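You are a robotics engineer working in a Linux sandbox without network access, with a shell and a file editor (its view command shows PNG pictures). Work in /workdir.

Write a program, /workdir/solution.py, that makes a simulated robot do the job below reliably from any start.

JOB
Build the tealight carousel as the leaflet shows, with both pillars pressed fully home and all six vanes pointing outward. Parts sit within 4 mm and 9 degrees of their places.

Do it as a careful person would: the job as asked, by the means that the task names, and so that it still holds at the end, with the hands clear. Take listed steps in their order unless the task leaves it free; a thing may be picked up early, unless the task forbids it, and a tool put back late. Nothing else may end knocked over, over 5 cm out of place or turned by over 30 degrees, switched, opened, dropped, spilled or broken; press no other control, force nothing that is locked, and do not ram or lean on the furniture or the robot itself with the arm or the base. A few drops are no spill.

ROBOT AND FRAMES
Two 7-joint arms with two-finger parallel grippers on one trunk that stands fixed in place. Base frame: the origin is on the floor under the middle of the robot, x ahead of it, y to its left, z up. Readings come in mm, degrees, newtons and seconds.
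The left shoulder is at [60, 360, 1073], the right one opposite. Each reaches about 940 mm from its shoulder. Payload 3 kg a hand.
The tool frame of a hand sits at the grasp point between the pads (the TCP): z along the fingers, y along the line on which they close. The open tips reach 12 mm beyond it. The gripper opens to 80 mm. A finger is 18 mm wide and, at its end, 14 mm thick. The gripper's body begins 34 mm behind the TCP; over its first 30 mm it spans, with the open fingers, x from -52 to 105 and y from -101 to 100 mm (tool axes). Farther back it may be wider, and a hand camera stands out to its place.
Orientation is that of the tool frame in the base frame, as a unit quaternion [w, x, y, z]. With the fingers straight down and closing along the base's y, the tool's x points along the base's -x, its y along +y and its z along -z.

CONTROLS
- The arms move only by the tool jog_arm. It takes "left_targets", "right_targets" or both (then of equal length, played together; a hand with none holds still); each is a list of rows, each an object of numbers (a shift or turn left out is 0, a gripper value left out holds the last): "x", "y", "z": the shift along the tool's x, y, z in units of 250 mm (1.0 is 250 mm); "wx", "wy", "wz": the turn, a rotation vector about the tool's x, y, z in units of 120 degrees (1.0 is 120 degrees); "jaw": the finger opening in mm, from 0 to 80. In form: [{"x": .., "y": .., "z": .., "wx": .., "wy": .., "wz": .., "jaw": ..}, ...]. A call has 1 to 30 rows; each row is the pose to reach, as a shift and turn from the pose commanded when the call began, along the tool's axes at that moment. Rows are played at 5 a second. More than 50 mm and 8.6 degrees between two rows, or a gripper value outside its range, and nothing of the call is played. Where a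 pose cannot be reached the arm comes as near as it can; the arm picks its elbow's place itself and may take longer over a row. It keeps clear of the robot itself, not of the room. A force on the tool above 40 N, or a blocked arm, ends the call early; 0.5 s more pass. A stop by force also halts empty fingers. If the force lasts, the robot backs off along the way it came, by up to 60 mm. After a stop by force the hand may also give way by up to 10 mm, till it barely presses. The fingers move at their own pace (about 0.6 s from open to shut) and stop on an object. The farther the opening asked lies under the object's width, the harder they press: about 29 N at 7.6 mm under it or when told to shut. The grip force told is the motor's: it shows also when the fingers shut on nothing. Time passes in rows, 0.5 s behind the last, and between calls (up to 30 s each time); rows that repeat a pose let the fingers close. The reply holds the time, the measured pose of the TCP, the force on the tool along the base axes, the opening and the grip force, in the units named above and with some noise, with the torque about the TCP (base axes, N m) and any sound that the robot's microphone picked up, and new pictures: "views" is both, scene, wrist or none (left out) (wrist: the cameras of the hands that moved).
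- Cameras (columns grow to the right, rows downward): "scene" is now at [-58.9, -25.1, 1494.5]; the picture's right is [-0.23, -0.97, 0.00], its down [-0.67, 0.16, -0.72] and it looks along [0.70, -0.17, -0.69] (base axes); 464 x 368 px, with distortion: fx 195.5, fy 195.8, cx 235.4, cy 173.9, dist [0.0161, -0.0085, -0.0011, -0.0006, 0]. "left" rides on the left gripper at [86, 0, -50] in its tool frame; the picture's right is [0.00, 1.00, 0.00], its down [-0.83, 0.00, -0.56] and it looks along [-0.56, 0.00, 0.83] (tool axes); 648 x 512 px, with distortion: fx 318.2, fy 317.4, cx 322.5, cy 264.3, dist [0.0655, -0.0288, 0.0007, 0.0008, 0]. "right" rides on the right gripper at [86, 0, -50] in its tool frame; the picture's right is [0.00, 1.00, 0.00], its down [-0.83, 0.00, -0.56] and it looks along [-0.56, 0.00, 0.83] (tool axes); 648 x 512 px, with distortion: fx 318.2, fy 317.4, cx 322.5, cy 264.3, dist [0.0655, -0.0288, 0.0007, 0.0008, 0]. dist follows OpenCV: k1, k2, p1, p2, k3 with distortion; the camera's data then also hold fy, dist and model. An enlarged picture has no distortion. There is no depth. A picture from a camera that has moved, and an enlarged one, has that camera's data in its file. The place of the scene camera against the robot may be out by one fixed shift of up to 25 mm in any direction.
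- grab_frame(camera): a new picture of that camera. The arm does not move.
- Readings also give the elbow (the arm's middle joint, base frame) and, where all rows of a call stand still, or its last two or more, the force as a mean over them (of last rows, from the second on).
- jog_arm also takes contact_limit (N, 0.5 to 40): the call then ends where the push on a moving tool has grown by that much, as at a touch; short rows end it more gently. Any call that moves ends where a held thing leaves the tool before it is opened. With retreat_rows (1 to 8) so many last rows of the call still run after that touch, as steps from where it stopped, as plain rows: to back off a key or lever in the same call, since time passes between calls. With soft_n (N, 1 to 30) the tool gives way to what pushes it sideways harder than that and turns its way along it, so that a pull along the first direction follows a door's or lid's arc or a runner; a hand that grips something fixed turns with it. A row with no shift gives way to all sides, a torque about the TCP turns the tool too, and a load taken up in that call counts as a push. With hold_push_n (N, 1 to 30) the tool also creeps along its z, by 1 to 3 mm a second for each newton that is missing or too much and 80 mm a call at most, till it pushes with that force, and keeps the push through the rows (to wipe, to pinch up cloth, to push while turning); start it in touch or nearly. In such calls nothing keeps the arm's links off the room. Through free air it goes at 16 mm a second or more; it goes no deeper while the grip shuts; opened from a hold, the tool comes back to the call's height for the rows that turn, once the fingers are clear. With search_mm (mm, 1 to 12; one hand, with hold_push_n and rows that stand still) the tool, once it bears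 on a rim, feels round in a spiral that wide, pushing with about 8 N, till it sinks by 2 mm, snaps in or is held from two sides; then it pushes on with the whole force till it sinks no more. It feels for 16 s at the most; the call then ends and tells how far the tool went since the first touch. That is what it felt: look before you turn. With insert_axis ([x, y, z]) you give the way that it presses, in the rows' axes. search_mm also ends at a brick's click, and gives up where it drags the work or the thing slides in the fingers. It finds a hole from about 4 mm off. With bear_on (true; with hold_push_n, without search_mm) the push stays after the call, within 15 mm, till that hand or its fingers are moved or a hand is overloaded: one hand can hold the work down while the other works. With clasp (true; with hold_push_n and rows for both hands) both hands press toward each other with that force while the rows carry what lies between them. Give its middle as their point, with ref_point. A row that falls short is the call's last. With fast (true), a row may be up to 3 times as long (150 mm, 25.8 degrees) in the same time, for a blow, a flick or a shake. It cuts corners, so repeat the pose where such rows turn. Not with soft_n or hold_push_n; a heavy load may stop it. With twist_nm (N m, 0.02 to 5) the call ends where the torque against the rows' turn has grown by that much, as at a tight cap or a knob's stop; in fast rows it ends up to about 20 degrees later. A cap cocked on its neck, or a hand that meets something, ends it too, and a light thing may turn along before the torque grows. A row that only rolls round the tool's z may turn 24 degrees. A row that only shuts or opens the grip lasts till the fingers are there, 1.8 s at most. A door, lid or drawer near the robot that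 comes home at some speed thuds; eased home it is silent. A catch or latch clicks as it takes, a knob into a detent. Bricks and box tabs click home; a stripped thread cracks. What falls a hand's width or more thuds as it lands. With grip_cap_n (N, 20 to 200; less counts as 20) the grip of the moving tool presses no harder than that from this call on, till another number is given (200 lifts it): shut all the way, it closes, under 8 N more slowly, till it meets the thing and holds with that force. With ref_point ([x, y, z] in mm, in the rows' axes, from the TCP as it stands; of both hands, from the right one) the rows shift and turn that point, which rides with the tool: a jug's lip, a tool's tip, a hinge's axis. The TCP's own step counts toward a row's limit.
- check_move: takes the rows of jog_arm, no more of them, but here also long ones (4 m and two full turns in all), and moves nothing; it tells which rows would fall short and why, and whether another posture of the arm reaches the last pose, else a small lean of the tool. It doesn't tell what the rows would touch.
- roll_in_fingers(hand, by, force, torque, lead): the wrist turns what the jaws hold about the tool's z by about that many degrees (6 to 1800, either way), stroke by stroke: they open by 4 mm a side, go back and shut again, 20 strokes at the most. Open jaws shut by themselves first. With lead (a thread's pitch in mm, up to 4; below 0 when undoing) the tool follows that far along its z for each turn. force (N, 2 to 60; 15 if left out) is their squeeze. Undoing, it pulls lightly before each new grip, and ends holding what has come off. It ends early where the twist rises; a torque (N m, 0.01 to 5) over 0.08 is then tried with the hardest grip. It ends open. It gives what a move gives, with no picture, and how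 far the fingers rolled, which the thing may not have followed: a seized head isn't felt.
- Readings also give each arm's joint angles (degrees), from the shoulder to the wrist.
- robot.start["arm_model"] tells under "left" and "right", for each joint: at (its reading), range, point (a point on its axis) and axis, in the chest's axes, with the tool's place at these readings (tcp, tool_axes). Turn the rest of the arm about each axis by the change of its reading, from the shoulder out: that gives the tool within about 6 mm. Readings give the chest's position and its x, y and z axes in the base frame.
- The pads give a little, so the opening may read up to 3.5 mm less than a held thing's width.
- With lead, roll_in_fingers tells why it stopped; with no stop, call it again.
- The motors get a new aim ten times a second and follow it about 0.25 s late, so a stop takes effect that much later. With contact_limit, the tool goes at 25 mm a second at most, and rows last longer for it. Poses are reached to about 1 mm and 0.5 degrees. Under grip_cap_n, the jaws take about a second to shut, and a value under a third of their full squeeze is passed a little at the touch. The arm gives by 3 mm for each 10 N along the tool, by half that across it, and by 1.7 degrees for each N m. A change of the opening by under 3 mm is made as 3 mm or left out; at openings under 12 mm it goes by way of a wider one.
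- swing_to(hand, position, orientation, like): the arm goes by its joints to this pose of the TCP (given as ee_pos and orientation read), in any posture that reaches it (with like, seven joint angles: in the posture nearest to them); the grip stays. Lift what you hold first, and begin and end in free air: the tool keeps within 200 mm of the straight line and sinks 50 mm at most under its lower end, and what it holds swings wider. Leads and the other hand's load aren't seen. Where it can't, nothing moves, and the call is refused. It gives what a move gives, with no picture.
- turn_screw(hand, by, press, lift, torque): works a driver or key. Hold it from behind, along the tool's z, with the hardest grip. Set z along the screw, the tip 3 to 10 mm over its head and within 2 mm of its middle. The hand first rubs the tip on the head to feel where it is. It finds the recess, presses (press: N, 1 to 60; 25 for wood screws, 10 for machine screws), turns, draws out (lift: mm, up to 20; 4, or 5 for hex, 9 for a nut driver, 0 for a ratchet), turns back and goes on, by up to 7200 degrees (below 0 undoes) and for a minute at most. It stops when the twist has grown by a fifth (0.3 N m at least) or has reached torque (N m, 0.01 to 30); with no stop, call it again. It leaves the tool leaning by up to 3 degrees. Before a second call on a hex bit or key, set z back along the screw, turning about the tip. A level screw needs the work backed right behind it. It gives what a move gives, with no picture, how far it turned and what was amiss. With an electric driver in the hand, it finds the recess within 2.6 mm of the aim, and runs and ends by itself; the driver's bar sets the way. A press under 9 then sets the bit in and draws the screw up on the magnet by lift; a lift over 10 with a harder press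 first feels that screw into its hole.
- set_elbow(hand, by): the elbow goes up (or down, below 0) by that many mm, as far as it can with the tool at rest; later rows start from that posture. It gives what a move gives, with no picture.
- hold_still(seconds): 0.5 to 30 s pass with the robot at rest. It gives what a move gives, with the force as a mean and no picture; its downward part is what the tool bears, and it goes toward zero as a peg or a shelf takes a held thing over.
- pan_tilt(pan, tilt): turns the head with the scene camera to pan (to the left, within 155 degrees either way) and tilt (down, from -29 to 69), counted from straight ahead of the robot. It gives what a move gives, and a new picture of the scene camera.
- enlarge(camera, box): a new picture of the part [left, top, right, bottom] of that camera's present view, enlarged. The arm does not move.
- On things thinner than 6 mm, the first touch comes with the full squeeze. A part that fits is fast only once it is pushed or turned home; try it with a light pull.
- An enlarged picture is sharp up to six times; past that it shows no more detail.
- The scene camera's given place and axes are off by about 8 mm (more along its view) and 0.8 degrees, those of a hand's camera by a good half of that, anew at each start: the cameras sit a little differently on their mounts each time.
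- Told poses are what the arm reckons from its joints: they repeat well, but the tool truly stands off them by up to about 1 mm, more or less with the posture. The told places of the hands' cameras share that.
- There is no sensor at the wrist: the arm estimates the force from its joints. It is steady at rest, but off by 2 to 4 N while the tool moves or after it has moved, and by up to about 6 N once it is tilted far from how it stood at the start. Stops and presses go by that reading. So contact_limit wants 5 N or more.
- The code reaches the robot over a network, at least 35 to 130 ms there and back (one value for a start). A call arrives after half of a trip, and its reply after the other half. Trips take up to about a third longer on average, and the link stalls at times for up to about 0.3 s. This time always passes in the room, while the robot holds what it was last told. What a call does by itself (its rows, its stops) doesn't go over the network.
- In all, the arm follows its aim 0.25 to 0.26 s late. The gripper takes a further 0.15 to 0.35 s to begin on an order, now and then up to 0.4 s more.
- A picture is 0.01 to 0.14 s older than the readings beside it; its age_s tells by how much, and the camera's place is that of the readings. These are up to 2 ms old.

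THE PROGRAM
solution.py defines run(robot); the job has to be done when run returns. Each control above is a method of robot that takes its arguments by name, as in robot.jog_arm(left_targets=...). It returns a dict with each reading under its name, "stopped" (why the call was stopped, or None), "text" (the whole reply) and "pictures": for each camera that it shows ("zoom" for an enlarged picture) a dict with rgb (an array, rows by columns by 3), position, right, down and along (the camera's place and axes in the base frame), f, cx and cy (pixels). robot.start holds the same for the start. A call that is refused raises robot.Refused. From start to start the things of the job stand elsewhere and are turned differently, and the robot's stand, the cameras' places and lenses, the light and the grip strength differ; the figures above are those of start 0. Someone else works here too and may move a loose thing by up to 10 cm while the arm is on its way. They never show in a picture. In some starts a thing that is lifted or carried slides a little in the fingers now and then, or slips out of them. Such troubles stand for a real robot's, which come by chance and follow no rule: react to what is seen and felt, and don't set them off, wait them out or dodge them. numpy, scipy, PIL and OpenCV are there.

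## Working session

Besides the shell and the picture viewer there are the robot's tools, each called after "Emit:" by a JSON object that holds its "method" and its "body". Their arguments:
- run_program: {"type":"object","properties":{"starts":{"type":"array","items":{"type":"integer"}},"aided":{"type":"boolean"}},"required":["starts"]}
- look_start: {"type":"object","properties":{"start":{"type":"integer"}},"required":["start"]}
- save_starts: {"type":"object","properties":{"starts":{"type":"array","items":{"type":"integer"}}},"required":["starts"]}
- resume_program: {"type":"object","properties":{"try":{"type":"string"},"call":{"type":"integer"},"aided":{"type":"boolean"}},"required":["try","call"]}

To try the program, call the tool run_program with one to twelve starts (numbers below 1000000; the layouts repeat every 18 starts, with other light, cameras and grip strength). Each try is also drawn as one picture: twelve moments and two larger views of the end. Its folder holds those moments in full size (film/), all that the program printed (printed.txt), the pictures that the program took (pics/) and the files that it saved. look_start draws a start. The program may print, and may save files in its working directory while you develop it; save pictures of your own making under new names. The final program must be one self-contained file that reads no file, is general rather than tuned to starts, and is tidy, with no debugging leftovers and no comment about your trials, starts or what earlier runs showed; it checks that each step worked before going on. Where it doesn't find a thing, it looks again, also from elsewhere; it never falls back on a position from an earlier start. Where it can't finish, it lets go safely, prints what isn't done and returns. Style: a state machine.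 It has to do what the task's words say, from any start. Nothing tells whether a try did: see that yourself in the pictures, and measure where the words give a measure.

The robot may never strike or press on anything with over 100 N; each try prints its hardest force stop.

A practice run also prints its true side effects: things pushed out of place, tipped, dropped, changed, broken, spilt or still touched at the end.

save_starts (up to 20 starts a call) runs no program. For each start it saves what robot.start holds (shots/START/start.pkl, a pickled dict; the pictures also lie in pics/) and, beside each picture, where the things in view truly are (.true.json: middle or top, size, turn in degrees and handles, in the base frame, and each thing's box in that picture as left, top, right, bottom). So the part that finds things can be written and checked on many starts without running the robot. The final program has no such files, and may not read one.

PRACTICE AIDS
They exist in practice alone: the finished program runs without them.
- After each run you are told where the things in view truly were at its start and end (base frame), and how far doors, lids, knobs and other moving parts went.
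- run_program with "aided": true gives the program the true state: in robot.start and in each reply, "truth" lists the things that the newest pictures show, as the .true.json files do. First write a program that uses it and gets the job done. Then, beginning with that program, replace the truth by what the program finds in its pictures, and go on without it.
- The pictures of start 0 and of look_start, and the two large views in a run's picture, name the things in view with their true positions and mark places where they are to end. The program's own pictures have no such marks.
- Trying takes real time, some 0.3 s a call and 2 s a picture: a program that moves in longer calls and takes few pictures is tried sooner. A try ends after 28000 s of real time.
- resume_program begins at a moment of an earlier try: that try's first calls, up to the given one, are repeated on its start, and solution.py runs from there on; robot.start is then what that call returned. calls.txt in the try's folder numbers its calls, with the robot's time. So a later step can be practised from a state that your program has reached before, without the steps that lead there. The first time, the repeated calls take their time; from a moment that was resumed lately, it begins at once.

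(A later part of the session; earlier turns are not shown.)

```bash
cd /workdir && cat src/i_machine.py dev/hook.py
```

```text
# ---------------------------------------------------------------------------------------------------------------------
# The state machine
# ---------------------------------------------------------------------------------------------------------------------

HOVER, NEAR = 25.0, 4.0
TOUCH, PRESS = 8.0, 30.0
MOST_PICKS, MOST_MISHAPS = 10, 25
# Where the parts that spin freely are taken to turn them: height and width.
SPIN_GRIPS = {TURNTABLE: (SPINDLE_TOP - 6, 5.6), HUB: (HUB_TOP + 25, 16.0)}


def around(point, radius):
    return point + radius * np.concatenate([np.eye(3), -np.eye(3)])


class Builder:
    """Each state is a method that does one step, checks it and returns the next state."""

    def __init__(self, robot):
        self.cell = Cell(robot)
        self.seats = leaflet()
        self.stock, self.planner = Stock(self.cell, self.seats), Planner(self.cell)
        self.seat = self.hand = self.plan = self.outlook = None
        self.picks, self.spins, self.mishaps, self.inspected = {}, {}, 0, False

    def run(self):
        state = self.survey
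        while state:
            try:
                state = state()
            except Mishap as mishap:
                print(f"While in state '{state.__name__}': {mishap}.")
                self.mishaps += 1
                state = self.recover if self.mishaps < MOST_MISHAPS else self.finish

    # States

    def survey(self):
        self.stock.survey()
        if not self.seats[0].part:
            raise Mishap("the base is not in sight")
        self.inspected = True
        return self.choose

    def choose(self):
        """Settles on the next step of the leaflet."""
        cell = self.cell
        seat = self.seat = self.next_seat()
        if seat and not seat.part:
            self.outlook = self.planner.outlook(seat.shape, seat.pose(), seat.depth + HOVER)
        for hand in cell.hands:
            if hand.load:
                self.hand = hand
                return self.route
        if seat is None:
            return self.survey if not self.inspected else self.spin if self.spin_needed() else self.finish
        if seat.part:
            return self.press
        if self.spin_needed():
            return self.spin
        self.picks[seat] = self.picks.get(seat, 0) + 1
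        if self.picks[seat] > MOST_PICKS:
            return self.finish
        parts = [part for part in cell.parts if part.shape is seat.shape and not part.seat]
        if not parts:
            raise Mishap(f"no {seat.shape.name} is in sight")
        goals = [other.pose() for other in self.seats if other.shape is seat.shape and not other.part]
        self.plan = self.planner.next_pick(parts, goals, self.outlook[0])
        if self.plan.cost >= BLOCKED:
            raise Mishap(f"there is no way to get at a {seat.shape.name}")
        return self.approach

    def approach(self):
        """Brings the open hand before the part, and looks whether that lies as it was thought to."""
        cell, pick = self.cell, self.plan
        hand, part, expected = pick.hand, pick.part, pick.part.pose
        cell.set_jaws(hand, pick.opening + PLAY)
        self.go_near(hand, backed(part.pose @ pick.approach), pick.posture)
        support = self.stock.measure({part: RESTING}, [hand], around(part.centre, part.shape.radius + 5), (5.0, 2.0, 0.8))
        if support[part] < 0.4:
            raise Mishap(f"the {part.shape.name} is not where it was")
        self.hand, self.inspected = hand, False
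        return self.choose if length(step_between(expected @ pick.approach, part.pose @ pick.approach)) > 6 else self.grasp

    def grasp(self):
        cell, pick, hand, part = self.cell, self.plan, self.hand, self.plan.part
        self.planner.failures.append(part.pose @ pick.approach)
        self.close_on(hand, part, pick.approach, pick.width)
        part.pose = hand.tool @ inverse(pick.grip)
        hand.take(part)
        cell.slide_freely(hand, raised(hand.tool), 8.0)
        self.look_at_load(hand)
        self.planner.failures.pop()
        return self.route

    def route(self):
        """Chooses for the load between its seat, a stop on the table and the other hand."""
        planner, hand, seat = self.planner, self.hand, self.seat
        shape, other = hand.load.shape, self.cell.other(hand)
        if seat is None or seat.shape is not shape or seat.part:
            options = [(planner.stop(hand, np.zeros(len(shape.usual))), self.put_down)]
        else:
            held, lying = self.outlook
            spins = GRASPS[shape].spins
            needs_spin = (shape in SPIN_GRIPS) * (heading(spins).round() % (360 / max(shape.symmetry, 1)) != 0)
            options = [(planner.seating(hand, seat.pose() @ spins, 3.0 * needs_spin, seat.depth + HOVER), self.insert)]
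            if STOP_COST + lying.min(initial=np.inf) < options[0][0].cost:
                options.append((planner.stop(hand, lying), self.put_down))
            if SWAP_COST + held[other].min() < min(plan.cost for plan, _ in options):
                options.append((planner.swap(hand, held), self.hand_over))
        self.plan, state = min(options, key=lambda option: option[0].cost)
        if self.plan.cost >= BLOCKED:
            raise Mishap(f"there is no way on for the {shape.name}")
        return state

    def put_down(self):
        hand, move = self.hand, self.plan
        self.go_near(hand, raised(move.pose) @ hand.grip, move.posture)
        self.look_at_load(hand)
        self.cell.slide(hand, raised(move.pose, -0.3) @ hand.grip, 4.0, contact_limit=TOUCH)
        self.let_go(hand)
        return self.choose

    def hand_over(self):
        cell, swap, giver, part = self.cell, self.plan, self.hand, self.hand.load
        taker = cell.other(giver)
        cell.set_jaws(taker, swap.width + PLAY)
        cell.travel(giver, swap.giver)
        cell.travel(taker, swap.taker)
        support = self.stock.measure({part: (2, 2, 2, 2, 6, 2)}, [taker, giver], around(part.centre, part.shape.radius + 5))
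        if support[part] < 0.3:
            raise Mishap(f"the {part.shape.name} can't be made out between the hands")
        self.close_on(taker, part, swap.grip, swap.width)
        giver.drop()
        taker.take(part)
        self.hand = taker
        self.open_and_leave(giver)
        self.look_at_load(taker)
        cell.park(giver)
        return self.route

    def insert(self):
        """Lines the load up over each gate of its seat and lowers it through, feeling for anything in the way."""
        cell, hand, seat, move = self.cell, self.hand, self.seat, self.plan
        spin = inverse(seat.pose()) @ move.pose

        def tool_at(height):
            return seat.pose(height) @ spin @ hand.grip

        def left_to_go():
            return seat.misfit(hand.load.pose)[1]

        if seat.shape is BEAM:
            # From straight above, the beam hides its pins from the hand's own camera.
            self.go_near(hand, shift(-50 * X) @ tool_at(seat.depth + HOVER) @ shift(35 * X), move.posture)
            self.stock.measure({guide.part: BUILT_IN[guide.shape] for guide in seat.guides}, [hand], seat.sights())
        self.go_near(hand, tool_at(seat.depth + HOVER), move.posture)
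        self.post_observer(hand, move.posture)
        self.measure_seat(hand.load, seat.depth + HOVER / 2)
        for gate, goal in zip(seat.gates, [gate + NEAR for gate in seat.gates[1:]] + [-0.8]):
            for _ in range(4):
                for _ in range(3):
                    cell.slide_freely(hand, tool_at(gate + NEAR), 5.0, contact_limit=2 * TOUCH)
                    self.measure_seat(hand.load, gate)
                    if length(step_between(seat.pose(gate + NEAR) @ spin, hand.load.pose) * (1, 1, 0, 0.4, 0.4, 0.2)) < 0.7:
                        break
                if goal > 0:
                    cell.slide(hand, tool_at(gate - 8), 2.0, contact_limit=TOUCH)
                if goal < 0 or left_to_go() < gate - 6:
                    cell.slide(hand, tool_at(goal), 2.0, contact_limit=TOUCH * (2 if seat.shape is PILLAR else 1))
                if left_to_go() < max(goal, 0) + (seat.depth / 2 if seat.shape is PILLAR else 1.5):
                    break
            else:
                cell.slide(hand, tool_at(seat.depth + HOVER))
                raise Mishap(f"the {seat.shape.name} won't go in")
        return self.release

    def release(self):
        cell, hand, seat, part = self.cell, self.hand, self.seat, self.hand.load
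        self.let_go(hand)
        self.measure_seat(part, 0.0)
        if not seat.holds(part):
            raise Mishap(f"the {seat.shape.name} doesn't sit right")
        seat.fill(part)
        return self.choose

    def press(self):
        """Presses the pillar home with a fingertip on its pin."""
        cell, seat = self.cell, self.seat
        self.picks[seat] = self.picks.get(seat, 0) + 1
        if self.picks[seat] > MOST_PICKS:
            return self.finish
        pick = self.planner.poke(seat.part, (PILLAR_HEIGHT + PIN_HEIGHT) * Z)
        if pick.cost >= BLOCKED:
            raise Mishap("there is no way to get at the top of the pillar")
        hand = self.hand = pick.hand
        cell.set_jaws(hand, 0)
        self.go_near(hand, backed(seat.part.pose @ pick.approach), pick.posture)
        cell.slide_freely(hand, backed(seat.part.pose @ pick.approach, 3.0), 8.0, contact_limit=TOUCH)
        cell.jog(hand, np.tile(hand.tool, (20, 1, 1)), hold_push_n=PRESS)
        seat.part.pose = seat.pose(np.clip(seat.misfit(hand.tool @ inverse(pick.grip))[1], 0, seat.depth))
        cell.slide(hand, backed(hand.tool, BACK_OFF + 20))
        self.post_observer(hand, hand.posture)
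        self.measure_seat(seat.part, 0.0)
        seat.pressed = seat.misfit(seat.part.pose)[1] < 0.8
        self.inspected = False
        return self.choose

    def spin(self):
        """Turns the turntable or the hub on its axis."""
        cell, (seat, degrees) = self.cell, self.spin_needed()
        part, self.spins[seat] = seat.part, self.spins.get(seat, 0) + 1
        degrees, pick = min(((way, self.planner.spin(part, *SPIN_GRIPS[part.shape], way))
                             for way in {degrees, degrees - 360 * np.sign(degrees) * (abs(degrees) > 120)}),
                            key=lambda option: option[1].cost)
        if pick.cost >= BLOCKED:
            raise Mishap(f"there is no way to turn the {part.shape.name}")
        hand = self.hand = pick.hand
        cell.set_jaws(hand, pick.width + PLAY)
        self.go_near(hand, backed(part.pose @ pick.grip), pick.posture)
        points = around(carry(part.pose, HUB_TOP * Z)[0], 50)
        self.stock.measure({part: BUILT_IN[part.shape]}, [hand], np.vstack([points, origin(part.pose @ pick.grip)]))
        self.close_on(hand, part, pick.grip, pick.width)
        start, tool = part.pose, hand.tool
        for share in (0.5, 1):
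            cell.slide_freely(hand, tool @ about(Z, -share * degrees))
        part.move_to(start @ about(Z, degrees))
        self.open_and_leave(hand)
        self.stock.measure({part: BUILT_IN[part.shape]}, [hand], points)
        self.inspected = False
        return self.choose

    def recover(self):
        """Gets the hands out of whatever they were in the middle of."""
        cell = self.cell
        for hand in cell.hands:
            if not hand.load and cell.gap(hand) < TRAVEL_GAP:
                self.open_and_leave(hand)
            for _ in range(3):
                if cell.gap(hand) < TRAVEL_GAP:
                    cell.slide(hand, raised(hand.tool, 30.0), 5.0, contact_limit=2 * TOUCH)
        return self.survey

    def finish(self):
        for hand in self.cell.hands:
            try:
                if hand.load:
                    self.hand, self.plan = hand, self.planner.stop(hand, np.zeros(len(hand.load.shape.usual)))
                    if self.plan.cost < BLOCKED:
                        self.put_down()
                self.cell.park(hand)
            except Mishap as mishap:
                print(f"While clearing the hands: {mishap}.")
        missing = [seat.shape.name for seat in self.seats if not seat.done]
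        print("Not in place: " + ", ".join(missing) + "." if missing else "The carousel is built.")

    # What the states share

    def next_seat(self):
        """The first open seat of the leaflet; of the two for the trees, the one that is nearer."""
        seats = [seat for seat in self.seats if not seat.done]
        if seats and seats[0].shape is TREE:
            return min((seat for seat in seats if seat.shape is TREE), key=lambda seat: seat.pose()[0, 3])
        return seats[0] if seats else None

    def spin_needed(self):
        """The seat whose part has to be turned before the next step, and by how much.

        A tree's hole has to face the robot. Before the hub goes on and at the end, the leaflet's picture counts.
        """
        shape = self.seat.shape if self.seat else None
        if shape in (TREE, HUB, None):
            seat = self.seat.parent if shape else self.seats[-1].parent
            degrees = heading(inverse(seat.part.pose) @ seat.pose()) + np.arange(0, 360, 90 if shape is TREE else 360 / seat.shape.symmetry)
            degrees = (degrees + 180) % 360 - 180
            costs = (seat.part.pose @ about(Z, degrees) @ self.seat.place)[:, 0, 3] if shape is TREE else np.abs(degrees)
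            if abs(degrees[costs.argmin()]) > (15 if shape is TREE else 3) and self.spins.get(seat, 0) < 4:
                return seat, degrees[costs.argmin()]
        return None

    def go_near(self, hand, tool, posture):
        """Brings the tool to a pose near the one that it has in the posture."""
        self.cell.travel(hand, hand.arm.solve(tool[None], posture[None])[0][0], posture)

    def close_on(self, hand, part, approach, width):
        self.cell.slide_freely(hand, part.pose @ approach, 5.0, contact_limit=TOUCH)
        self.cell.set_jaws(hand, 0)
        if not width - 4.5 < hand.opening < width + 3:
            raise Mishap(f"the {hand.name} fingers stand at {hand.opening:.1f} mm, not on the {part.shape.name}")

    def let_go(self, hand):
        hand.drop()
        self.open_and_leave(hand)

    def open_and_leave(self, hand):
        self.cell.set_jaws(hand, min(hand.opening + PLAY, 80))
        self.cell.slide(hand, backed(hand.tool), 8.0)

    def look_at_load(self, hand):
        part = hand.load
        if self.stock.measure({part: IN_FINGERS}, [hand], around(part.centre, part.shape.radius + 5))[part] < 0.3:
            raise Mishap(f"the {part.shape.name} doesn't lie in the fingers as it should")

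    def post_observer(self, hand, posture):
        """Brings the other hand's camera to where it sees the seat from the side."""
        seat, observer = self.seat, self.cell.other(hand)
        leaving = hand.arm.solve(backed(hand.arm.forward(posture))[None], posture[None])[0][0]
        vantages = self.planner.vantage(observer, seat.sights(), seat.part, [posture, leaving])
        if not any(self.cell.try_travel(observer, vantage) for vantage in vantages):
            raise Mishap(f"the {observer.name} camera can't get a view")

    def measure_seat(self, part, height):
        """Measures the part against what bears it, with both cameras."""
        seat, hand = self.seat, self.hand
        loose = {guide.part: BUILT_IN[guide.shape] for guide in seat.guides}
        loose[part] = IN_FINGERS if hand.load else (1.5, 1.5, 1.5, 3, 3, 3)
        points = np.vstack([around(origin(seat.pose(height)), 45), seat.sights(), carry(part.pose, part.shape.corners)])
        support = self.stock.measure(loose, [hand, self.cell.other(hand)], points)
        if support.pop(part) < 0.3:
            raise Mishap(f"the {part.shape.name} is not where it should be")
        if max(support.values()) < 0.3:
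            raise Mishap(f"the place for the {part.shape.name} is not where it was")


def run(robot):
    Builder(robot).run()
# ---- dev hook: log, overlays, checkpoints ----
import pickle, time, os, base64
np.set_printoptions(precision=1, suppress=True, linewidth=220)
class DEV: most = 0; calls = 0; n = 0; t = 0; b = None; stop = None; resume = None; pics = True; t0 = time.time(); cpu = 0
def f1(v): return '[' + ' '.join('%.1f' % x for x in np.ravel(v)) + ']'
def log(*a): print('%3d %4.0fs' % (DEV.calls, DEV.t), *a)
class Proxy:
    def __init__(s, r): s._r = r; s.start = r.start; s.Refused = r.Refused
    def __getattr__(s, name):
        def f(**k):
            try: rep = getattr(s._r, name)(**k)
            except s.Refused as e:
                log('   REFUSED', name, str(e)[:120], {a: np.round(b, 2).tolist() for a, b in k.items() if a in ('position', 'orientation', 'like')}, [(h.name, f1(h.posture)) for h in DEV.b.cell.hands]); raise
            DEV.calls += 1; DEV.t = rep.get('t', DEV.t)
            if rep.get('stopped'): log('   STOP', name, rep['stopped'][:110].replace('the force on the tool changed by as much as was asked', 'contact').split(';')[0])
            DEV.last = rep
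            return rep
        return f
_fit = fit
def fit(loose, views, scene, reaches=(3.0, 1.2, 0.6), drift=None, mounts=False):
    before = {b: b.pose for b in loose}; piv = {b: b.pivot for b in loose}
    out = _fit(loose, views, scene, reaches, drift, mounts)
    if drift and DEV.b and reaches != (4.0, 1.5, 0.8):
        DEV.n += 1; s = DEV.b.seat; txt = []
        for b in loose:
            txt.append('%s %.2f %s' % (b.shape.name[:4], out[0][b], f1(step_between(HERE, inverse(piv[b]) @ b.pose @ inverse(before[b]) @ piv[b]))))
            if s and b.shape is s.shape and length(origin(b.pose) - origin(s.pose())) < 120: txt[-1] += ' misfit ' + f1(s.misfit(b.pose))
        log('   m%03d' % DEV.n, ' | '.join(txt), 'drift', f1(step_between(views[-1].pose, views[-1].fitted)[:3]) if len(views) > 1 else '')
        ims = []
        for v in views:
            keep, v.pose = v.pose, v.fitted; im = np.clip(v.rgb[..., ::-1] * 1.2, 0, 255).astype('u1').copy()
            for b in loose:
                pts = outline(b, v, scene, 300)[0]
                if len(pts):
                    for x, y in v.project(carry(b.pose, pts))[0]: cv2.circle(im, (int(x * 16), int(y * 16)), 9, (255, 255, 0), -1, cv2.LINE_AA, 4)
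            v.pose = keep; im = im[::-1, ::-1].copy(); cv2.putText(im, 'm%d %s' % (DEV.n, v.hand), (4, 18), 0, 0.6, (0, 255, 255), 1); ims.append(cv2.resize(im, (648, 512)))
        cv2.imwrite('m%03d.jpg' % DEV.n, np.hstack(ims), [1, 88])
        if DEV.pics:
            pickle.dump(dict(loose=[(b.shape.name, before[b], b.grip, loose[b], b.pose) for b in loose], scene=[(b.shape.name, b.pose) for b in scene if b not in loose], reaches=reaches, drift=drift,
                views=[dict(jpg=cv2.imencode('.webp', v.rgb.astype('u1'), [cv2.IMWRITE_WEBP_QUALITY, 97])[1], f=v.focal, cx=v.middle[0], cy=v.middle[1], pose=v.pose, hand=v.hand, cast=v.cast) for v in views],
                hands=[(h.name, h.tool, h.opening) for h in DEV.b.cell.hands]), open('m%03d.pkl' % DEV.n, 'wb'))
    return out
_slide = Cell.slide
def slide(self, hand, goal, stride=20.0, **g):
    f0 = hand.force; r = _slide(self, hand, goal, stride, **g); e = step_between(goal, hand.tool)
    if r or length(e) > 1.0 or length(hand.force - f0) > 5 or stride <= 2: log('   slide', hand.name, 'off', f1(e), 'F', f1(f0), f1(hand.force))
    return r
Cell.slide = slide
def snapshot(b):
    c = b.cell
    return dict(start=DEV.start, hands=[(h.mount_error, h.cast) for h in c.hands], anchor=c.fixtures[0].pose, parts=[(p.shape.name, p.pose) for p in c.parts],
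                seats=[(c.parts.index(s.part) if s.part else None, s.pressed) for s in b.seats], calls=DEV.calls, n=DEV.n)
def pack(v): return dict(jpg=cv2.imencode('.webp', v.rgb.astype('u1'), [cv2.IMWRITE_WEBP_QUALITY, 97])[1], f=v.focal, cx=v.middle[0], cy=v.middle[1], pose=v.pose, hand=v.hand, cast=v.cast,
                        blockers=[(b.shape.name, b.pose, [(l.corners) for l in b.shape.lumps]) for b in v.blockers])
_confirm = Stock.confirm
def confirm(self, views):
    pickle.dump(dict(cp=snapshot(DEV.b), views=[pack(v) for v in views], held=[i for i, p in enumerate(self.cell.parts) if p.grip is not None]), open('sv%03d.pkl' % DEV.calls, 'wb'))
    before = {p: p.pose for p in self.cell.parts}; _confirm(self, views)
    if before: log('   confirm: gone', [(p.shape.name, f1(origin(q))) for p, q in before.items() if p not in self.cell.parts], 'moved', [(p.shape.name, f1(step_between(before[p], p.pose))) for p in self.cell.parts if length(origin(p.pose) - origin(before[p])) > 2])
Stock.confirm = confirm
_search = search
def search(shape, *a, **k):
    f = _search(shape, *a, **k)
    if f.score < 1.1 or DEV.b.stock.surveys > 1: log('   search', shape.name, 'colour %.2f edges %.2f doubt %.2f' % f[1:], f1(origin(f.pose)), 'tilt %.0f' % angle(f.pose[:3, 2], Z))
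    return f
def wrap(name):
    f = getattr(Builder, name)
    def g(self):
        c = self.cell; DEV.b = self; extra = ''
        if name == 'choose' and not any(h.load for h in c.hands):
            pickle.dump(snapshot(self), open('cp%03d.pkl' % DEV.calls, 'wb'))
            if DEV.stop and DEV.stop(self): log('dev stop'); return None
        if name == 'recover' and self.mishaps > DEV.most: log('dev stop: mishaps'); return None
        p = self.plan
        if name == 'approach':
            tool = p.part.pose @ p.approach
            extra = '%s %s cost %.1f at %s tilt %.0f w %.1f skew %s part tilt %.0f' % (p.hand.name, p.part.shape.name, p.cost, f1(origin(tool)), angle(tool[:3, 2], -Z), p.width, f1(rotvec(inverse(p.grip) @ p.approach)), angle(p.part.pose[:3, 2], Z))
        if name in ('insert', 'put_down', 'hand_over'): extra = '%s cost %.1f opening %.1f' % (self.hand.name, p.cost, self.hand.opening)
        if name not in ('choose', 'route', 'grasp', 'release'): log(name.upper(), extra)
        r = f(self)
        if name == 'survey': log('   parts', len(c.parts), 'seated', sum(s.part is not None for s in self.seats), 'top %.1f' % c.top, f1(origin(c.fixtures[0].pose)))
        if name == 'finish':
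            for q in c.parts: log('  ', q.shape.name, f1(q.centre), 'tilt %.1f yaw %.1f' % (angle(q.pose[:3, 2], Z), heading(q.pose))) if not q.seat or q.shape in (BASE, TURNTABLE, HUB) else 0
        return r
    g.__name__ = name; setattr(Builder, name, g)
for _n in 'survey choose approach grasp route put_down hand_over insert release press spin recover finish'.split(): wrap(_n)
def run(robot):
    robot = Proxy(robot); cp = DEV.resume and pickle.loads(base64.b64decode(DEV.resume))
    if cp: robot.start = cp['start']
    DEV.start = {k: v for k, v in robot.start.items() if k not in ('pictures', 'text')}
    DEV.start['pictures'] = {k: dict(p, rgb=np.zeros(p['rgb'].shape[:2] + (0,), 'u1')) for k, p in robot.start['pictures'].items()}
    b = Builder(robot)
    if cp:
        c = b.cell; DEV.calls, DEV.n = cp['calls'], cp['n']; SH = {S.name: S for S in KIT}
        for h, (m, k) in zip(c.hands, cp['hands']): h.mount_error, h.cast = m, k
        c.fixtures = [Body(S, cp['anchor']) for S in (RACKS, BENCH, SURROUNDINGS)]; c.top = cp['anchor'][2, 3]; c.parts = [Body(SH[n], p) for n, p in cp['parts']]
        for s, (i, pr) in zip(b.seats, cp['seats']): s.fill(None if i is None else c.parts[i]); s.pressed = pr
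        c.settle(); b.stock.surveys = 1; real = b.survey
        def first(): b.survey = real; return b.choose
        b.survey = first
    if 'prepare' in globals(): prepare(b)
    b.run(); log('end; real %.0f s, cpu %.0f s, mishaps %d' % (time.time() - DEV.t0, time.process_time(), b.mishaps))
```

```bash
cd /workdir && cat src/c_vision.py src/d_search.py
```

```text
# ---------------------------------------------------------------------------------------------------------------------
# Vision: fitting the models to the edges in pictures
# ---------------------------------------------------------------------------------------------------------------------

CONTRAST = np.array([[1 / 3, 1, 0], [1 / 3, -1, 1], [1 / 3, 0, -1]], np.float32) * np.float32([1, 2, 2])


KINDRED = {"wood": "warm", "walnut": "warm", "brass": "warm", "white": "grey", "metal": "grey"}


def ramp(values, low, high):
    return np.clip((values - low) / (high - low), 0, 1)


def chroma(rgb):
    return -np.diff(np.log(rgb + 3), axis=-1)


def colour_shares(rgb, cast):
    """How much each pixel is of each colour, from 0 to 1. The cast is the chroma that the camera gives to the mat."""
    a, b = np.moveaxis(chroma(rgb) - cast, -1, 0)
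    red, green = ramp(a - 1.2 * np.maximum(b, 0), 0.3, 0.5), ramp(-a, 0.18, 0.34)
    warm = ramp(a + b, 0.2, 0.36) * (1 - red) * (1 - green)
    walnut = warm * ramp(a - b, 0.04, 0.13)
    grey = 1 - np.maximum(np.maximum(red, green), warm)
    return {"red": red, "green": green, "warm": warm, "walnut": walnut, "wood": warm - walnut, "grey": grey,
            "brass": warm * ramp(b, 0.35, 0.55), "white": grey * ramp(a, 0.01, 0.05), "metal": 0 * grey}


class View:
    """A picture without distortion, with the pose of its camera and the hands as they stood when it was taken."""

    def __init__(self, picture, pose, hand, cast, blockers=()):
        self.rgb = picture["rgb"].astype(np.float32)
        self.focal, self.middle = picture["f"], np.array([picture["cx"], picture["cy"]])
        self.size = np.array(self.rgb.shape[1::-1])
        self.pose, self.hand, self.cast, self.blockers = pose, hand, cast, list(blockers)
        self.pads = None

    def shares(self):
        """The picture's colours, with white and black told from the mat by their brightness."""
        rgb = cv2.GaussianBlur(self.rgb, (0, 0), 1.0 if self.focal > 600 else 0.6)
        shares, light = colour_shares(rgb, self.cast), rgb.mean(2)
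        mat = np.median(light[shares["grey"] >= np.percentile(shares["grey"], 80)])
        return dict(shares, white=shares["white"] * (light > 1.12 * mat), black=light < 0.45 * mat, brass=shares["wood"])

    def project(self, points):
        """Pixels and depths of points of the base frame."""
        local = (points - origin(self.pose)) @ self.pose[:3, :3]
        depth = np.maximum(local[..., 2], 1.0)
        return local[..., :2] / depth[..., None] * self.focal + self.middle, depth

    def shows(self, pixels, border=0):
        return ((pixels >= border) & (pixels <= self.size - 1 - border)).all(-1)


def sample(image, pixels):
    """The image's values at an N x M x 2 array of pixels."""
    return cv2.remap(image, pixels.astype(np.float32), None, cv2.INTER_LINEAR, borderMode=cv2.BORDER_REPLICATE)


def lumps_on_rays(eye, points, bodies):
    """Yields body, lump and where each ray enters and leaves it, for the lumps that come near any of the rays."""
    rays = unit(points - eye)
    for body in bodies:
        if length(np.cross(rays, body.centre - eye)).min() < body.shape.radius:
            back = inverse(body.pose)
            local_eye, local_points = carry(back, eye)[0], carry(back, points)
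            local_rays = rays @ body.pose[:3, :3]
            for lump in body.shape.lumps:
                near = length(np.cross(local_rays, lump.centre - local_eye)) < lump.radius
                if near.any():
                    enter, leave = np.ones(len(points)), np.zeros(len(points))
                    enter[near], leave[near] = lump.crossing(local_eye, local_points[near])
                    yield body, lump, enter, leave


def outline(body, view, scene, count=240):
    """Points on the body's visible outlines, the outward normals of their planes of sight, and their pieces."""
    eye = carry(inverse(body.pose), origin(view.pose))[0]
    pieces = body.shape.pieces
    edges, owners = [], []
    for i, piece in enumerate(pieces):
        sight = eye - piece.edges[:, 0]
        if isinstance(piece, Mark):
            seen = ((sight * piece.must_face).sum(1) > 0) & ((sight * piece.must_not_face).sum(1) < 0)
            seen &= angle(sight, -piece.must_not_face[0]) < 75
        else:
            seen = (sight[:, None] * piece.edge_normals).sum(-1).prod(1) < 0
        edges.append(piece.edges[seen])
        owners += [i] * seen.sum()
    edges, owners = np.concatenate(edges), np.array(owners, int)
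    span = length(np.cross(unit(edges[:, 0] - eye), unit(edges[:, 1] - eye)))
    span *= np.array([(sum(span[owners == i]) + 1e-6) ** -0.3 for i in range(len(pieces))])[owners]
    at = np.interp((np.arange(count) + 0.5) / count * span.sum(), np.append(0, span.cumsum()), np.arange(len(span) + 1))
    edges, owners = edges[at.astype(int)], owners[at.astype(int)]
    points = edges[:, 0] + (at % 1)[:, None] * (edges[:, 1] - edges[:, 0])
    normals = unit(np.cross(edges[:, 0] - eye, edges[:, 1] - eye))
    inside = np.array([piece.centre for piece in pieces])[owners] - eye
    normals *= -np.sign((normals * inside).sum(1))[:, None]
    colours = body.shape.colours[owners]

    world = carry(body.pose, points)
    keep = view.shows(view.project(world)[0], 6)
    beside = carry(body.pose, points + 0.4 * normals)
    marked = np.array([isinstance(piece, Mark) for piece in pieces])[owners]
    others = [other for other in scene if other is not body] + view.blockers
    for other, lump, enter, leave in lumps_on_rays(origin(view.pose), beside, [body] + others):
        crossed = (leave > enter) & ~(marked & (lump is body.shape.lumps[0]) & (other is body))
        keep &= ~(crossed & (enter < 0.998)) & ~(crossed & (colours == lump.colour) & (other is body))
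    return points[keep], normals[keep], owners[keep]


def edge_candidates(view, points, normals, colours, reach, count=4):
    """For each outline point, the likeliest edges within reach: their planes of sight (camera axes) and scores."""
    pixels, depth = view.project(points)
    across = unit((normals @ view.pose[:3, :3])[:, :2])
    along = across[:, ::-1] * (1, -1)
    wanted = reach * view.focal / np.median(depth)
    pitch = max(1.0, wanted / 24)
    steps = np.arange(-int(wanted / pitch) - 8, int(wanted / pitch) + 9) * pitch
    lines = pixels[:, None] + steps[:, None] * across[:, None]
    rgb = sum(sample(view.rgb, lines + k * pitch * along[:, None]) for k in (-2, -1, 0, 1, 2)) / 5
    tones = rgb @ CONTRAST
    slope = ndimage.gaussian_filter1d(tones, 1.2, axis=1, order=1)
    size = length(slope)
    strength = size / (ndimage.uniform_filter1d(tones[..., 0], 7, axis=1) + 15)
    score = strength / (strength + 0.04) * side_agreement(view, rgb, slope, colours)
    before, after = np.roll(size, 1, 1), np.roll(size, -1, 1)
    score *= (size >= before) & (size > after) & view.shows(lines, 2)
    score[:, :6] = score[:, -6:] = 0
    offset = steps + pitch * 0.5 * (after - before) / np.maximum(2 * size - before - after, 1e-6)
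    best = np.argsort(-score, axis=1)[:, :count]
    score, offset = np.take_along_axis(score, best, 1), np.take_along_axis(offset, best, 1)
    found = pixels[:, None] + np.where(score > 0, offset, 0)[..., None] * across[:, None] - view.middle
    planes = np.dstack([np.repeat(across[:, None], count, 1), -(found * across[:, None]).sum(-1) / view.focal])
    return unit(planes), score


def side_agreement(view, rgb, slope, colours):
    """How well the colours on the two sides of each spot on the lines suit the edge of a piece of its colour."""
    shares = colour_shares(rgb, view.cast)
    agreement = np.ones(rgb.shape[:2])
    for colour in set(colours):
        rows = colours == colour
        if colour in ("shade", "black"):
            agreement[rows] = np.where(slope[rows, :, 0] > 0, 1.0, 0.1)
        else:
            own = ndimage.uniform_filter1d(shares[colour][rows], 3, axis=1)
            kin = ndimage.uniform_filter1d(shares[KINDRED.get(colour, colour)][rows], 3, axis=1)
            agreement[rows] = (0.15 + 0.85 * np.roll(kin, 3, 1)) * (1 - 0.6 * np.roll(own, -4, 1))
    return agreement


def fit(loose, views, scene, reaches=(3.0, 1.2, 0.6), drift=None, mounts=False):
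    """Moves the loose bodies till their outlines lie on the edges in the views.

    loose maps each body to how far it may be off: along and about the axes of its pivot. drift gives, for each hand,
    how far its pictures may have been taken from their told poses. With mounts, one common correction of each hand's
    camera is found as well. Returns for each body the share of its outline that was found, and these corrections.
    """
    bodies = list(loose)
    hands = sorted({view.hand for view in views}) if mounts else []
    drift = drift or {}
    spreads = [loose[body] for body in bodies] + [(6, 6, 6, 0.8, 0.8, 0.8)] * len(hands)
    spreads += [drift.get(view.hand, 0.2) * np.array([1, 1, 1, 0.15, 0.15, 0.15]) for view in views]
    stiffness = 1 / np.square(np.array(spreads, float).ravel())
    x = np.zeros((len(spreads), 6))
    blocks = [[len(bodies) + len(hands) + j] + [len(bodies) + i for i, hand in enumerate(hands) if hand == view.hand]
              for j, view in enumerate(views)]
    pivots, view_starts = [body.pivot for body in bodies], [view.pose for view in views]
    body_starts = [inverse(body.pivot) @ body.pose for body in bodies]
    for reach in reaches:
        matches = []
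        for (i, body), (j, view) in itertools.product(enumerate(bodies), enumerate(views)):
            if body.shape is OPEN_PADS and body is not view.pads:
                continue
            points, normals, owners = outline(body, view, scene)
            if len(points) > 5:
                world, normals = carry(body.pose, points), normals @ body.pose[:3, :3].T
                colours = body.shape.colours[owners]
                matches.append((i, j, points) + edge_candidates(view, world, normals, colours, reach))
        for width in reach * np.array([0.7, 0.5, 0.35, 0.25, 0.25]):
            curvature, pull = np.diag(stiffness), stiffness * x.ravel()
            found, wanted = np.zeros((2, len(bodies)))
            for i, j, points, planes, scores in matches:
                body, view = bodies[i], views[j]
                world = carry(body.pose, points)
                local = (world - origin(view.pose)) @ view.pose[:3, :3]
                pixel = np.median(local[:, 2]) / view.focal
                errors = (planes * local[:, None]).sum(-1)
                weights = scores / (1 + np.square(errors / max(width, 0.6 * pixel))) ** 2
                rows = np.arange(len(points)), weights.argmax(1)
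                error, weight, plane = errors[rows], weights[rows], planes[rows]
                normal = plane @ view.pose[:3, :3].T @ pivots[i][:3, :3]
                lever = carry(inverse(pivots[i]), world) - x[i, :3]
                of_body = np.hstack([normal, np.radians(np.cross(lever, normal))])
                of_view = -np.hstack([plane, np.radians(np.cross(local, plane))])
                jacobian = np.hstack([of_body] + [of_view] * len(blocks[j]))
                index = (6 * np.array([i] + blocks[j])[:, None] + np.arange(6)).ravel()
                weighted = jacobian.T * weight / np.square(0.3 + 1.5 * pixel)
                curvature[np.ix_(index, index)] += weighted @ jacobian
                pull[index] += weighted @ error
                found[i] += ((np.abs(error) < 0.3 + pixel) * np.minimum(scores[rows] / 0.3, 1)).sum()
                wanted[i] += len(points)
            x -= np.linalg.solve(curvature, pull).reshape(-1, 6)
            for i, body in enumerate(bodies):
                body.move_to(pivots[i] @ nudged(HERE, x[i]) @ body_starts[i], bodies)
            for j, view in enumerate(views):
                view.pose = view_starts[j] @ nudged(HERE, x[blocks[j]].sum(0))
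    for view, pose in zip(views, view_starts):
        view.fitted, view.pose = view.pose, pose
    support = dict(zip(bodies, found / np.maximum(wanted, 40)))
    return support, {hand: nudged(HERE, x[len(bodies) + i]) for i, hand in enumerate(hands)}
# ---------------------------------------------------------------------------------------------------------------------
# Vision: finding things by their colour
# ---------------------------------------------------------------------------------------------------------------------

ON_TOP, ANY_WAY = np.array([1, 1, 0, 0, 0, 1.0]), np.ones(6)


def silhouettes(view, bodies, margin, colours=None):
    """The mask of the bodies' pieces in the view (of these colours only, if given), widened by the margin in mm."""
    mask = np.zeros(view.rgb.shape[:2], np.uint8)
    for body in bodies:
        for piece in body.shape.lumps + list(body.shape.marks):
            if colours is None or piece.colour in colours:
                pixels, depth = view.project(carry(body.pose, piece.corners))
                if depth.min() > 10 and (pixels.max(0) > 0).all() and (pixels.min(0) < view.size).all():
                    hull = cv2.convexHull(pixels.round().astype(np.int32))
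                    cv2.fillConvexPoly(mask, hull, 1)
                    cv2.polylines(mask, [hull], True, 1, int(2 * margin * view.focal / depth.mean()) + 1)
    return mask > 0


class Evidence:
    """Where a view shows a shape's colours that the known bodies don't account for."""

    def __init__(self, view, shape, known, margin=2.0):
        self.view, self.maps = view, {}
        hidden = silhouettes(view, view.blockers, 2.0)
        covered = silhouettes(view, [body for body in known if body.shape.pieces], margin) | (view.shares["grey"] < 0.5)
        for colour in shape.dots:
            alike = ("wood", "walnut", "brass") if KINDRED.get(colour) == "warm" else (colour,)
            explained = silhouettes(view, known, margin, alike) & (view.shares[KINDRED.get(colour, colour)] > 0.3)
            own = (view.shares[colour] > 0.45) & ~explained & ~hidden
            floor = np.where(covered, -0.3, -0.3 if colour == "white" else -1.0)
            floor[explained | hidden] = 0
            away = cv2.distanceTransform((~own).astype(np.uint8), cv2.DIST_L2, 3) / view.focal
            self.maps[colour] = np.dstack([np.minimum(away, 1), floor]).astype(np.float32)

    def rate(self, points, colour, blur):
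        """1 for points on the colour, -1 for points more than blur off it, and 0 where the view can't tell."""
        pixels, depth = self.view.project(points)
        away, floor = np.moveaxis(sample(self.maps[colour], pixels), -1, 0)
        shown = self.view.shows(pixels) & (depth > 20)
        value = np.maximum(1 - 2 * away * depth / blur, floor) * shown
        return value, shown * np.where(value == 0, 0.4, 1)


def rating(shape, poses, evidence, blur=2.0):
    """How well the shape at each pose agrees with the colours in the views, from -1 to 1."""
    total, seen, count = 0, 0, 0
    for colour, dots in shape.dots.items():
        points = carry(poses, dots).astype(np.float32)
        count += len(dots)
        for source in evidence:
            value, shown = source.rate(points, colour, blur)
            total, seen = total + value.sum(1), seen + shown.sum(1)
    return total / np.maximum(seen, 0.6 * count * min(3, len(evidence)))


def improved(shape, poses, freedom, evidence, start, floor=-np.inf, keep=40):
    """The best of the poses, with their ratings, after a random descent that begins with steps of the start size."""
    scale = freedom * ([0.6] * 3 + [36 / shape.radius] * 3)
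    for i, size in enumerate(np.geomspace(start, 0.4, 14)):
        scores = rating(shape, poses, evidence, 1.5 * size + 1)
        scores -= 0.05 * np.maximum(floor - carry(poses, shape.corners[::3])[..., 2].min(1), 0)
        best = scores.reshape(6, -1).argmax(0) * keep + np.arange(keep) if i else np.arange(len(poses))
        best = best[np.argsort(-scores[best])][:keep if size > start / 3 else 12]
        leaders, scores, keep = poses[best], scores[best], len(best)
        steps = RANDOM.normal(size=(6 * keep, 6)) * scale * size
        steps[:keep] = 0
        poses = nudged(np.tile(leaders @ shift(shape.centre), (6, 1, 1)), steps) @ shift(-shape.centre)
    return leaders, scores


def onto_colour(shape, poses, evidence, area):
    """The poses shifted sideways so that the shape covers spots of its colour within the area."""
    colour, dots = next(iter(shape.dots.items()))
    anchors = carry(poses, dots)[np.arange(len(poses)), RANDOM.integers(len(dots), size=len(poses))]
    low, high = area
    pitch = max(2.0, np.sqrt(np.prod(high - low) / 16000))
    grid = np.stack(np.meshgrid(np.arange(low[0], high[0], pitch), np.arange(low[1], high[1], pitch)), -1)
    levels, which = np.unique(np.round(anchors[:, 2] / 8) * 8, return_inverse=True)
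    offsets = np.zeros_like(anchors)
    for k, level in enumerate(levels):
        spots = np.dstack([grid, np.full(grid.shape[:2], level)])
        value, shown = np.sum([source.rate(spots, colour, 8.0) for source in evidence], 0)
        odds = np.maximum(value / np.maximum(shown, 0.6 * min(3, len(evidence))), 0).ravel() ** 4 + 1e-12
        rows = which == k
        picked = grid.reshape(-1, 2)[RANDOM.choice(len(odds), rows.sum(), p=odds / odds.sum())]
        offsets[rows, :2] = picked - anchors[rows, :2]
    return shift(offsets) @ poses


def spun(shape, pose, views):
    """The pose turned about the shape's own axis so that its holes lie on the darkest spots."""
    poses = pose @ about(Z, np.arange(-180 / shape.symmetry, 180 / shape.symmetry, 1.5))
    contrast = np.zeros(len(poses))
    for view in views:
        light = np.log(cv2.GaussianBlur(view.rgb.mean(2), (0, 0), 1.0) + 10)
        for mark in shape.marks:
            rim = mark.corners - mark.centre
            inner, outer = (view.project(carry(poses, mark.centre + rim * k))[0] for k in (0.6, 1.6))
            step = np.median(sample(light, outer), 1) - sample(light, inner).mean(1)
            contrast += np.clip(step, -0.3, 0.6) * view.shows(outer).all(1)
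    return poses[contrast.argmax()]


class Find(namedtuple("Find", "pose colour edges doubt")):
    """A pose, how well the colours and the edges agree with it, and how unlikely it was beforehand."""

    @property
    def score(self):
        return self.colour + self.edges - self.doubt


def on_edges(shape, pose, views, evidence, known, slack, doubt=0.0, drift=None):
    body = Body(shape, pose)
    if shape in (BASE, TURNTABLE, HUB):
        fit({body: slack}, views, known, (4.0, 2.0), drift)
        body.pose = spun(shape, body.pose, views)
    support = fit({body: slack}, views, known, (4.0, 2.0, 1.0), drift)[0][body]
    return Find(body.pose, rating(shape, body.pose[None], evidence)[0], support, doubt)


def catch_up(body, slack, views, scene, drift):
    """Moves the body to where it fits clearly better, in case it has slipped farther than a single fit reaches."""
    start, pivot, finds = body.pose, body.pivot, []
    for count, step in enumerate(np.vstack([np.zeros(6), RANDOM.uniform(-4, 4, (40, 6)) * slack])):
        body.pose = pivot @ nudged(HERE, step * (np.array(slack) > 1)) @ inverse(pivot) @ start
        support = fit({body: np.multiply(slack, 2)}, views, scene, (4.0, 1.5, 0.8), drift)[0][body]
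        finds.append((support - 0.06 * (count > 0), body.pose if count else start))
        if count >= 4 and max(find[0] for find in finds) > 0.65:
            break
    body.pose = max(finds, key=lambda find: find[0])[1]


def search(shape, views, known, area, top, count=900):
    """The likeliest pose of one more thing of this shape on the top, within the area (its two corners)."""
    evidence = [Evidence(view, shape, known) for view in views]
    rests = [(rest, ON_TOP, 0.0) for rest in shape.usual + shape.racked]
    if shape.fallen:
        poses = np.array(shape.usual + shape.fallen)[RANDOM.integers(len(shape.usual + shape.fallen), size=count)]
        askew = shape.grounded(turn(RANDOM.normal(size=(count, 3)) * 20) @ poses)
        rests += [(rest, ON_TOP, 0.12) for rest in shape.fallen]
        rests += [(shift(np.outer(RANDOM.choice([0, 0, 10, BASE_TOP], count), Z)) @ askew, ANY_WAY, 0.18)]
    spins = about(Z, RANDOM.uniform(-1, 1, count) * (5 if shape is RACKS else 180))
    poses = np.concatenate([shift(top * Z) @ spins @ rest for rest, _, _ in rests])
    leaders = []
    for poses, (_, freedom, doubt) in zip(np.split(onto_colour(shape, poses, evidence, area), len(rests)), rests):
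        poses, scores = improved(shape, poses, freedom, evidence, 8.0, top - 1)
        slack = (3, 3, 1, 1.5, 1.5, 8) if freedom is ON_TOP else (3, 3, 3, 8, 8, 8)
        others = np.flatnonzero(length(origin(poses) - origin(poses[0])) > 10)
        leaders += [(scores[i] - doubt, poses[i], slack, doubt) for i in [0, *others[:1]]]
    leaders.sort(key=lambda leader: -leader[0])
    finds = [on_edges(shape, pose, views, evidence, known, slack, doubt)
             for score, pose, slack, doubt in leaders[:6] if score > leaders[0][0] - 0.3]
    return max(finds, key=lambda find: find.score)
```

```bash
cd /workdir && cat dev/refit.py dev/ed.py dev/dbgway.py && ls runs | tail -8 && grep -n "m0\(8[5-9]\|9[0-9]\)\|m1[01]" runs/019_start2/printed.txt | cut -c1-200 | head -30
```

```text
import glob,pickle,sys
exec('\n\n'.join(open(f).read() for f in sorted(glob.glob('/workdir/src/*.py'))))
np.set_printoptions(precision=1,suppress=True,linewidth=200)
SH={S.name:S for S in list(KIT)+[RACKS,BENCH,SURROUNDINGS]}
def f1(v): return '[' + ' '.join('%.1f' % x for x in np.ravel(v)) + ']'
def load(path,over={},after=False):
    d=pickle.load(open(path,'rb')); S=dict(SH,**over); loose={}
    for n,before,grip,sl,aft in d['loose']:
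        b=Body(S[n],aft if after else before); b.grip=grip; loose[b]=sl
    scene=[Body(S[n],p) for n,p in d['scene']]+list(loose); views=[]
    for v in d['views']:
        bl=[Body(hand_shape(round(o),h!=v['hand']),t) for h,t,o in d['hands']]
        views.append(View(dict(rgb=cv2.imdecode(v['jpg'],1),f=v['f'],cx=v['cx'],cy=v['cy']),v['pose'],v['hand'],v['cast'],bl))
    return loose,views,scene,d
def refit(path,over={},after=False,slack={},out=None,reaches=None,times=1):
    loose,views,scene,d=load(path,over,after); before={b:b.pose for b in loose}; piv={b:b.pivot for b in loose}
    loose={b:slack.get(b.shape.name,s) for b,s in loose.items()}
    for _ in range(times): sup=fit(loose,views,scene,reaches or d['reaches'],d['drift'])[0]
    txt=' | '.join('%s %.2f %s'%(b.shape.name[:4],sup[b],f1(step_between(HERE,inverse(piv[b])@b.pose@inverse(before[b])@piv[b]))) for b in loose)
    if out:
        ims=[]
        for v in views:
            v.pose=v.fitted; im=np.clip(v.rgb[...,::-1]*1.2,0,255).astype('u1').copy()
            for b in loose:
                pts=outline(b,v,scene,200)[0]
                if len(pts):
                    for x,y in v.project(carry(b.pose,pts))[0]: cv2.circle(im,(int(x*16),int(y*16)),8,(255,255,0),-1,cv2.LINE_AA,4)
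            ims.append(cv2.resize(im[::-1,::-1],(648,512)))
        cv2.imwrite(out,np.hstack(ims))
    return txt,sup,loose
class Fake:
    Refused=Exception
    def __init__(s,start): s.start=start
def load_sv(path):
    d=pickle.load(open(path,'rb')); cp=d['cp']; b=Builder(Fake(cp['start'])); c=b.cell
    c.fixtures=[Body(S,cp['anchor']) for S in (RACKS,BENCH,SURROUNDINGS)]; c.top=cp['anchor'][2,3]; c.parts=[Body(SH[n],p) for n,p in cp['parts']]
    for s,(i,pr) in zip(b.seats,cp['seats']): s.fill(None if i is None else c.parts[i]); s.pressed=pr
    views=[]
    for v in d['views']:
        bl=[Body(SH[n] if n in SH else Shape(n,[Lump(x) for x in L]),p) for n,p,L in v['blockers']]
        views.append(View(dict(rgb=cv2.imdecode(v['jpg'],1),f=v['f'],cx=v['cx'],cy=v['cy']),v['pose'],v['hand'],v['cast'],bl))
    for i in d['held']: c.parts[i].grip=HERE; c.right.load=c.parts[i]
    return b,views
def sheet(views,bodies,scene,out='/workdir/pics/m.png',cols=3):
    ims=[]
    for v in views:
        im=np.clip(v.rgb[...,::-1]*1.1,0,255).astype('u1').copy()
        for b in bodies:
            pts=outline(b,v,scene,120)[0]
            if len(pts):
                for x,y in v.project(carry(b.pose,pts))[0]: cv2.circle(im,(int(x*16),int(y*16)),6,(255,255,0),-1,cv2.LINE_AA,4)
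        ims.append(cv2.resize(im[::-1,::-1],(648,512)))
    ims+=[ims[0]*0]*(-len(ims)%cols)
    cv2.imwrite(out,np.vstack([np.hstack(ims[i:i+cols]) for i in range(0,len(ims),cols)]))
def sub(f,a,b):
    f=f if '/' in f else [p for p in __import__('glob').glob('/workdir/src/'+f+'_*.py')][0]
    t=open(f).read(); assert t.count(a)==1,(f,a,t.count(a)); open(f,'w').write(t.replace(a,b))
_way=Cell.way
def way(self,hand,goal):
    try: return _way(self,hand,goal)
    except Mishap:
        import traceback
        o=self.other(hand); bodies=self.at_rest(); names=[f'{b.shape.name}{i}' for b in bodies for i in range(len(b.shape.lumps))]; so=o.solids(o.posture); names+=['other']*len(so.halves)
        others=joined([b.solids for b in bodies]+[so]); P=np.linspace(hand.posture,goal,30); g=clearances(hand.solids(P),others,14.); need=np.minimum(g[0],g[-1])-1.5
        print('\nWAY',[f.name for f in traceback.extract_stack()[-4:-1]],hand.load and hand.load.shape.name,hand.posture.round(),goal.round(),origin(hand.tool).round(),origin(hand.arm.forward(goal)).round(),
          'ends',[(names[i],g[0,i].round(),g[-1,i].round()) for i in np.flatnonzero(need<8)],'hit',[(names[i],np.flatnonzero(g[:,i]<need[i])[[0,-1]].tolist(),g[:,i].min().round()) for i in np.flatnonzero((g<need).any(0))],flush=True)
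        raise
Cell.way=way
012_start2
013_start2
014_start2
015_start2
016_start2
017_start2
018_start2
019_start2
10:558  831s    m085 vane 0.94 [0.8 2.9 0.1 -1.5 -1.6 -0.2] drift 
12:563  839s    m086 vane 1.00 [-1.1 0.1 -1.5 -0.1 1.5 0.0] drift 
14:571  855s    m087 hub 0.99 [-0.4 -0.3 0.2 0.0 0.1 -0.0] | vane 0.95 [-1.5 -0.2 1.6 -0.1 -0.9 -0.2] misfit [2.1 35.9 1.0] drift [-0.5 0.4 0.6]
15:575  858s    m088 hub 0.98 [0.1 0.2 -0.1 -0.0 -0.0 0.0] | vane 0.94 [-0.1 -0.0 0.1 0.1 0.0 -0.0] misfit [0.2 16.9 0.4] drift [-0.2 0.5 0.4]
17:581  866s    m089 hub 0.95 [0.1 0.5 0.0 -1.9 0.2 0.1] | vane 0.84 [0.5 1.1 -0.5 -3.7 -1.2 0.4] misfit [0.3 0.0 2.4] drift [-0.2 0.4 0.3]
19:586  873s    m090 vane 0.95 [0.0 1.0 0.2 -0.1 0.8 0.2] drift 
20:591  882s    m091 vane 0.91 [-0.3 0.0 -0.4 0.0 0.7 0.0] drift 
22:596  886s    m092 hub 0.96 [0.3 -0.1 0.3 -0.1 0.0 0.2] | vane 0.96 [0.1 0.1 -0.3 0.2 -0.2 -0.1] misfit [1.8 37.8 0.3] drift [-0.1 0.2 0.8]
23:600  889s    m093 hub 0.94 [0.0 0.2 0.1 -0.0 -0.0 -0.1] | vane 0.96 [0.0 0.1 -0.0 0.1 0.0 -0.0] misfit [0.5 17.2 0.4] drift [-0.1 0.5 0.7]
25:606  898s    m094 hub 0.98 [-0.4 -0.8 -0.5 1.9 -0.2 0.4] | vane 0.95 [-1.0 -1.6 -0.0 4.4 -0.6 0.4] misfit [0.2 0.4 2.4] drift [-0.2 0.3 0.4]
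27:611  904s    m095 vane 0.94 [0.0 0.8 0.1 -0.3 1.0 0.2] drift 
28:616  912s    m096 vane 0.93 [-0.1 0.0 -0.8 -0.0 -0.2 -0.0] drift 
30:624  926s    m097 hub 0.86 [0.2 -0.5 0.3 0.2 -0.2 0.1] | vane 0.96 [0.1 0.0 -0.2 0.2 0.1 0.0] misfit [0.6 37.3 0.5] drift [0.0 0.1 0.1]
31:628  930s    m098 hub 0.89 [0.1 0.1 0.2 0.1 -0.1 0.2] | vane 0.95 [0.0 0.0 -0.0 0.1 -0.0 0.0] misfit [0.7 17.2 0.4] drift [0.1 0.5 0.2]
32:632  933s    m099 hub 0.89 [-0.1 0.1 0.0 -0.0 -0.0 0.0] | vane 0.95 [0.0 -0.0 -0.0 0.0 0.0 0.0] misfit [0.4 17.1 0.1] drift [0.0 0.7 0.2]
34:638  941s    m100 hub 0.94 [0.2 0.1 -0.4 -0.9 -1.7 0.7] | vane 0.94 [-0.3 0.6 -0.7 -1.0 -4.2 1.2] misfit [0.4 0.3 2.5] drift [0.1 0.4 -0.1]
36:643  950s    m101 vane 0.94 [0.4 1.1 0.0 -0.3 1.0 0.1] drift 
37:648  958s    m102 vane 0.91 [0.2 -0.0 -0.6 0.1 -1.1 0.0] drift 
39:653  963s    m103 hub 0.91 [-0.5 0.1 0.5 -0.0 -0.2 0.3] | vane 0.95 [0.1 -0.0 0.3 0.3 0.7 0.1] misfit [0.2 36.6 0.5] drift [-0.2 0.4 0.0]
41:657  966s    m104 hub 0.87 [0.1 0.3 0.2 0.0 0.1 -0.3] | vane 0.95 [0.0 0.0 -0.1 0.1 -0.0 0.0] misfit [0.9 17.1 0.5] drift [-0.1 0.4 0.1]
43:663  975s    m105 hub 0.96 [-0.5 -0.3 -0.5 0.9 1.7 -0.3] | vane 0.91 [0.5 -1.1 -0.5 1.4 4.0 -0.3] misfit [0.3 0.4 2.3] drift [-0.2 0.4 -0.2]
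45:669  988s    m106 vane 0.96 [0.1 0.6 -0.1 0.1 0.3 -0.1] drift 
46:674  996s    m107 vane 0.90 [0.8 0.3 0.3 0.3 1.6 0.2] drift 
48:682 1014s    m108 vane 0.90 [2.0 0.3 -1.0 -0.0 -2.0 0.1] drift [0.4 -0.0 0.1]
49:688 1025s    m109 vane 0.99 [0.1 -0.1 -0.2 -0.3 0.6 0.1] drift 
51:695 1039s    m110 hub 0.83 [0.2 -0.4 0.2 -0.1 0.2 0.2] | vane 0.99 [-0.6 -0.1 0.8 -0.1 -0.5 0.0] misfit [1.0 36.6 0.6] drift [-0.1 -0.3 0.6]
52:699 1042s    m111 hub 0.91 [0.3 0.3 -0.1 0.1 0.4 -0.1] | vane 0.95 [0.4 -0.0 0.0 -0.1 -0.1 0.1] misfit [0.1 16.7 0.3] drift [0.1 0.1 0.6]
54:705 1050s    m112 hub 0.78 [-0.5 -0.0 -0.1 1.0 -0.6 0.4] | vane 0.74 [0.4 0.0 -0.3 0.2 -3.4 -0.1] misfit [0.9 -0.6 3.1] drift [0.5 0.0 0.4]
```

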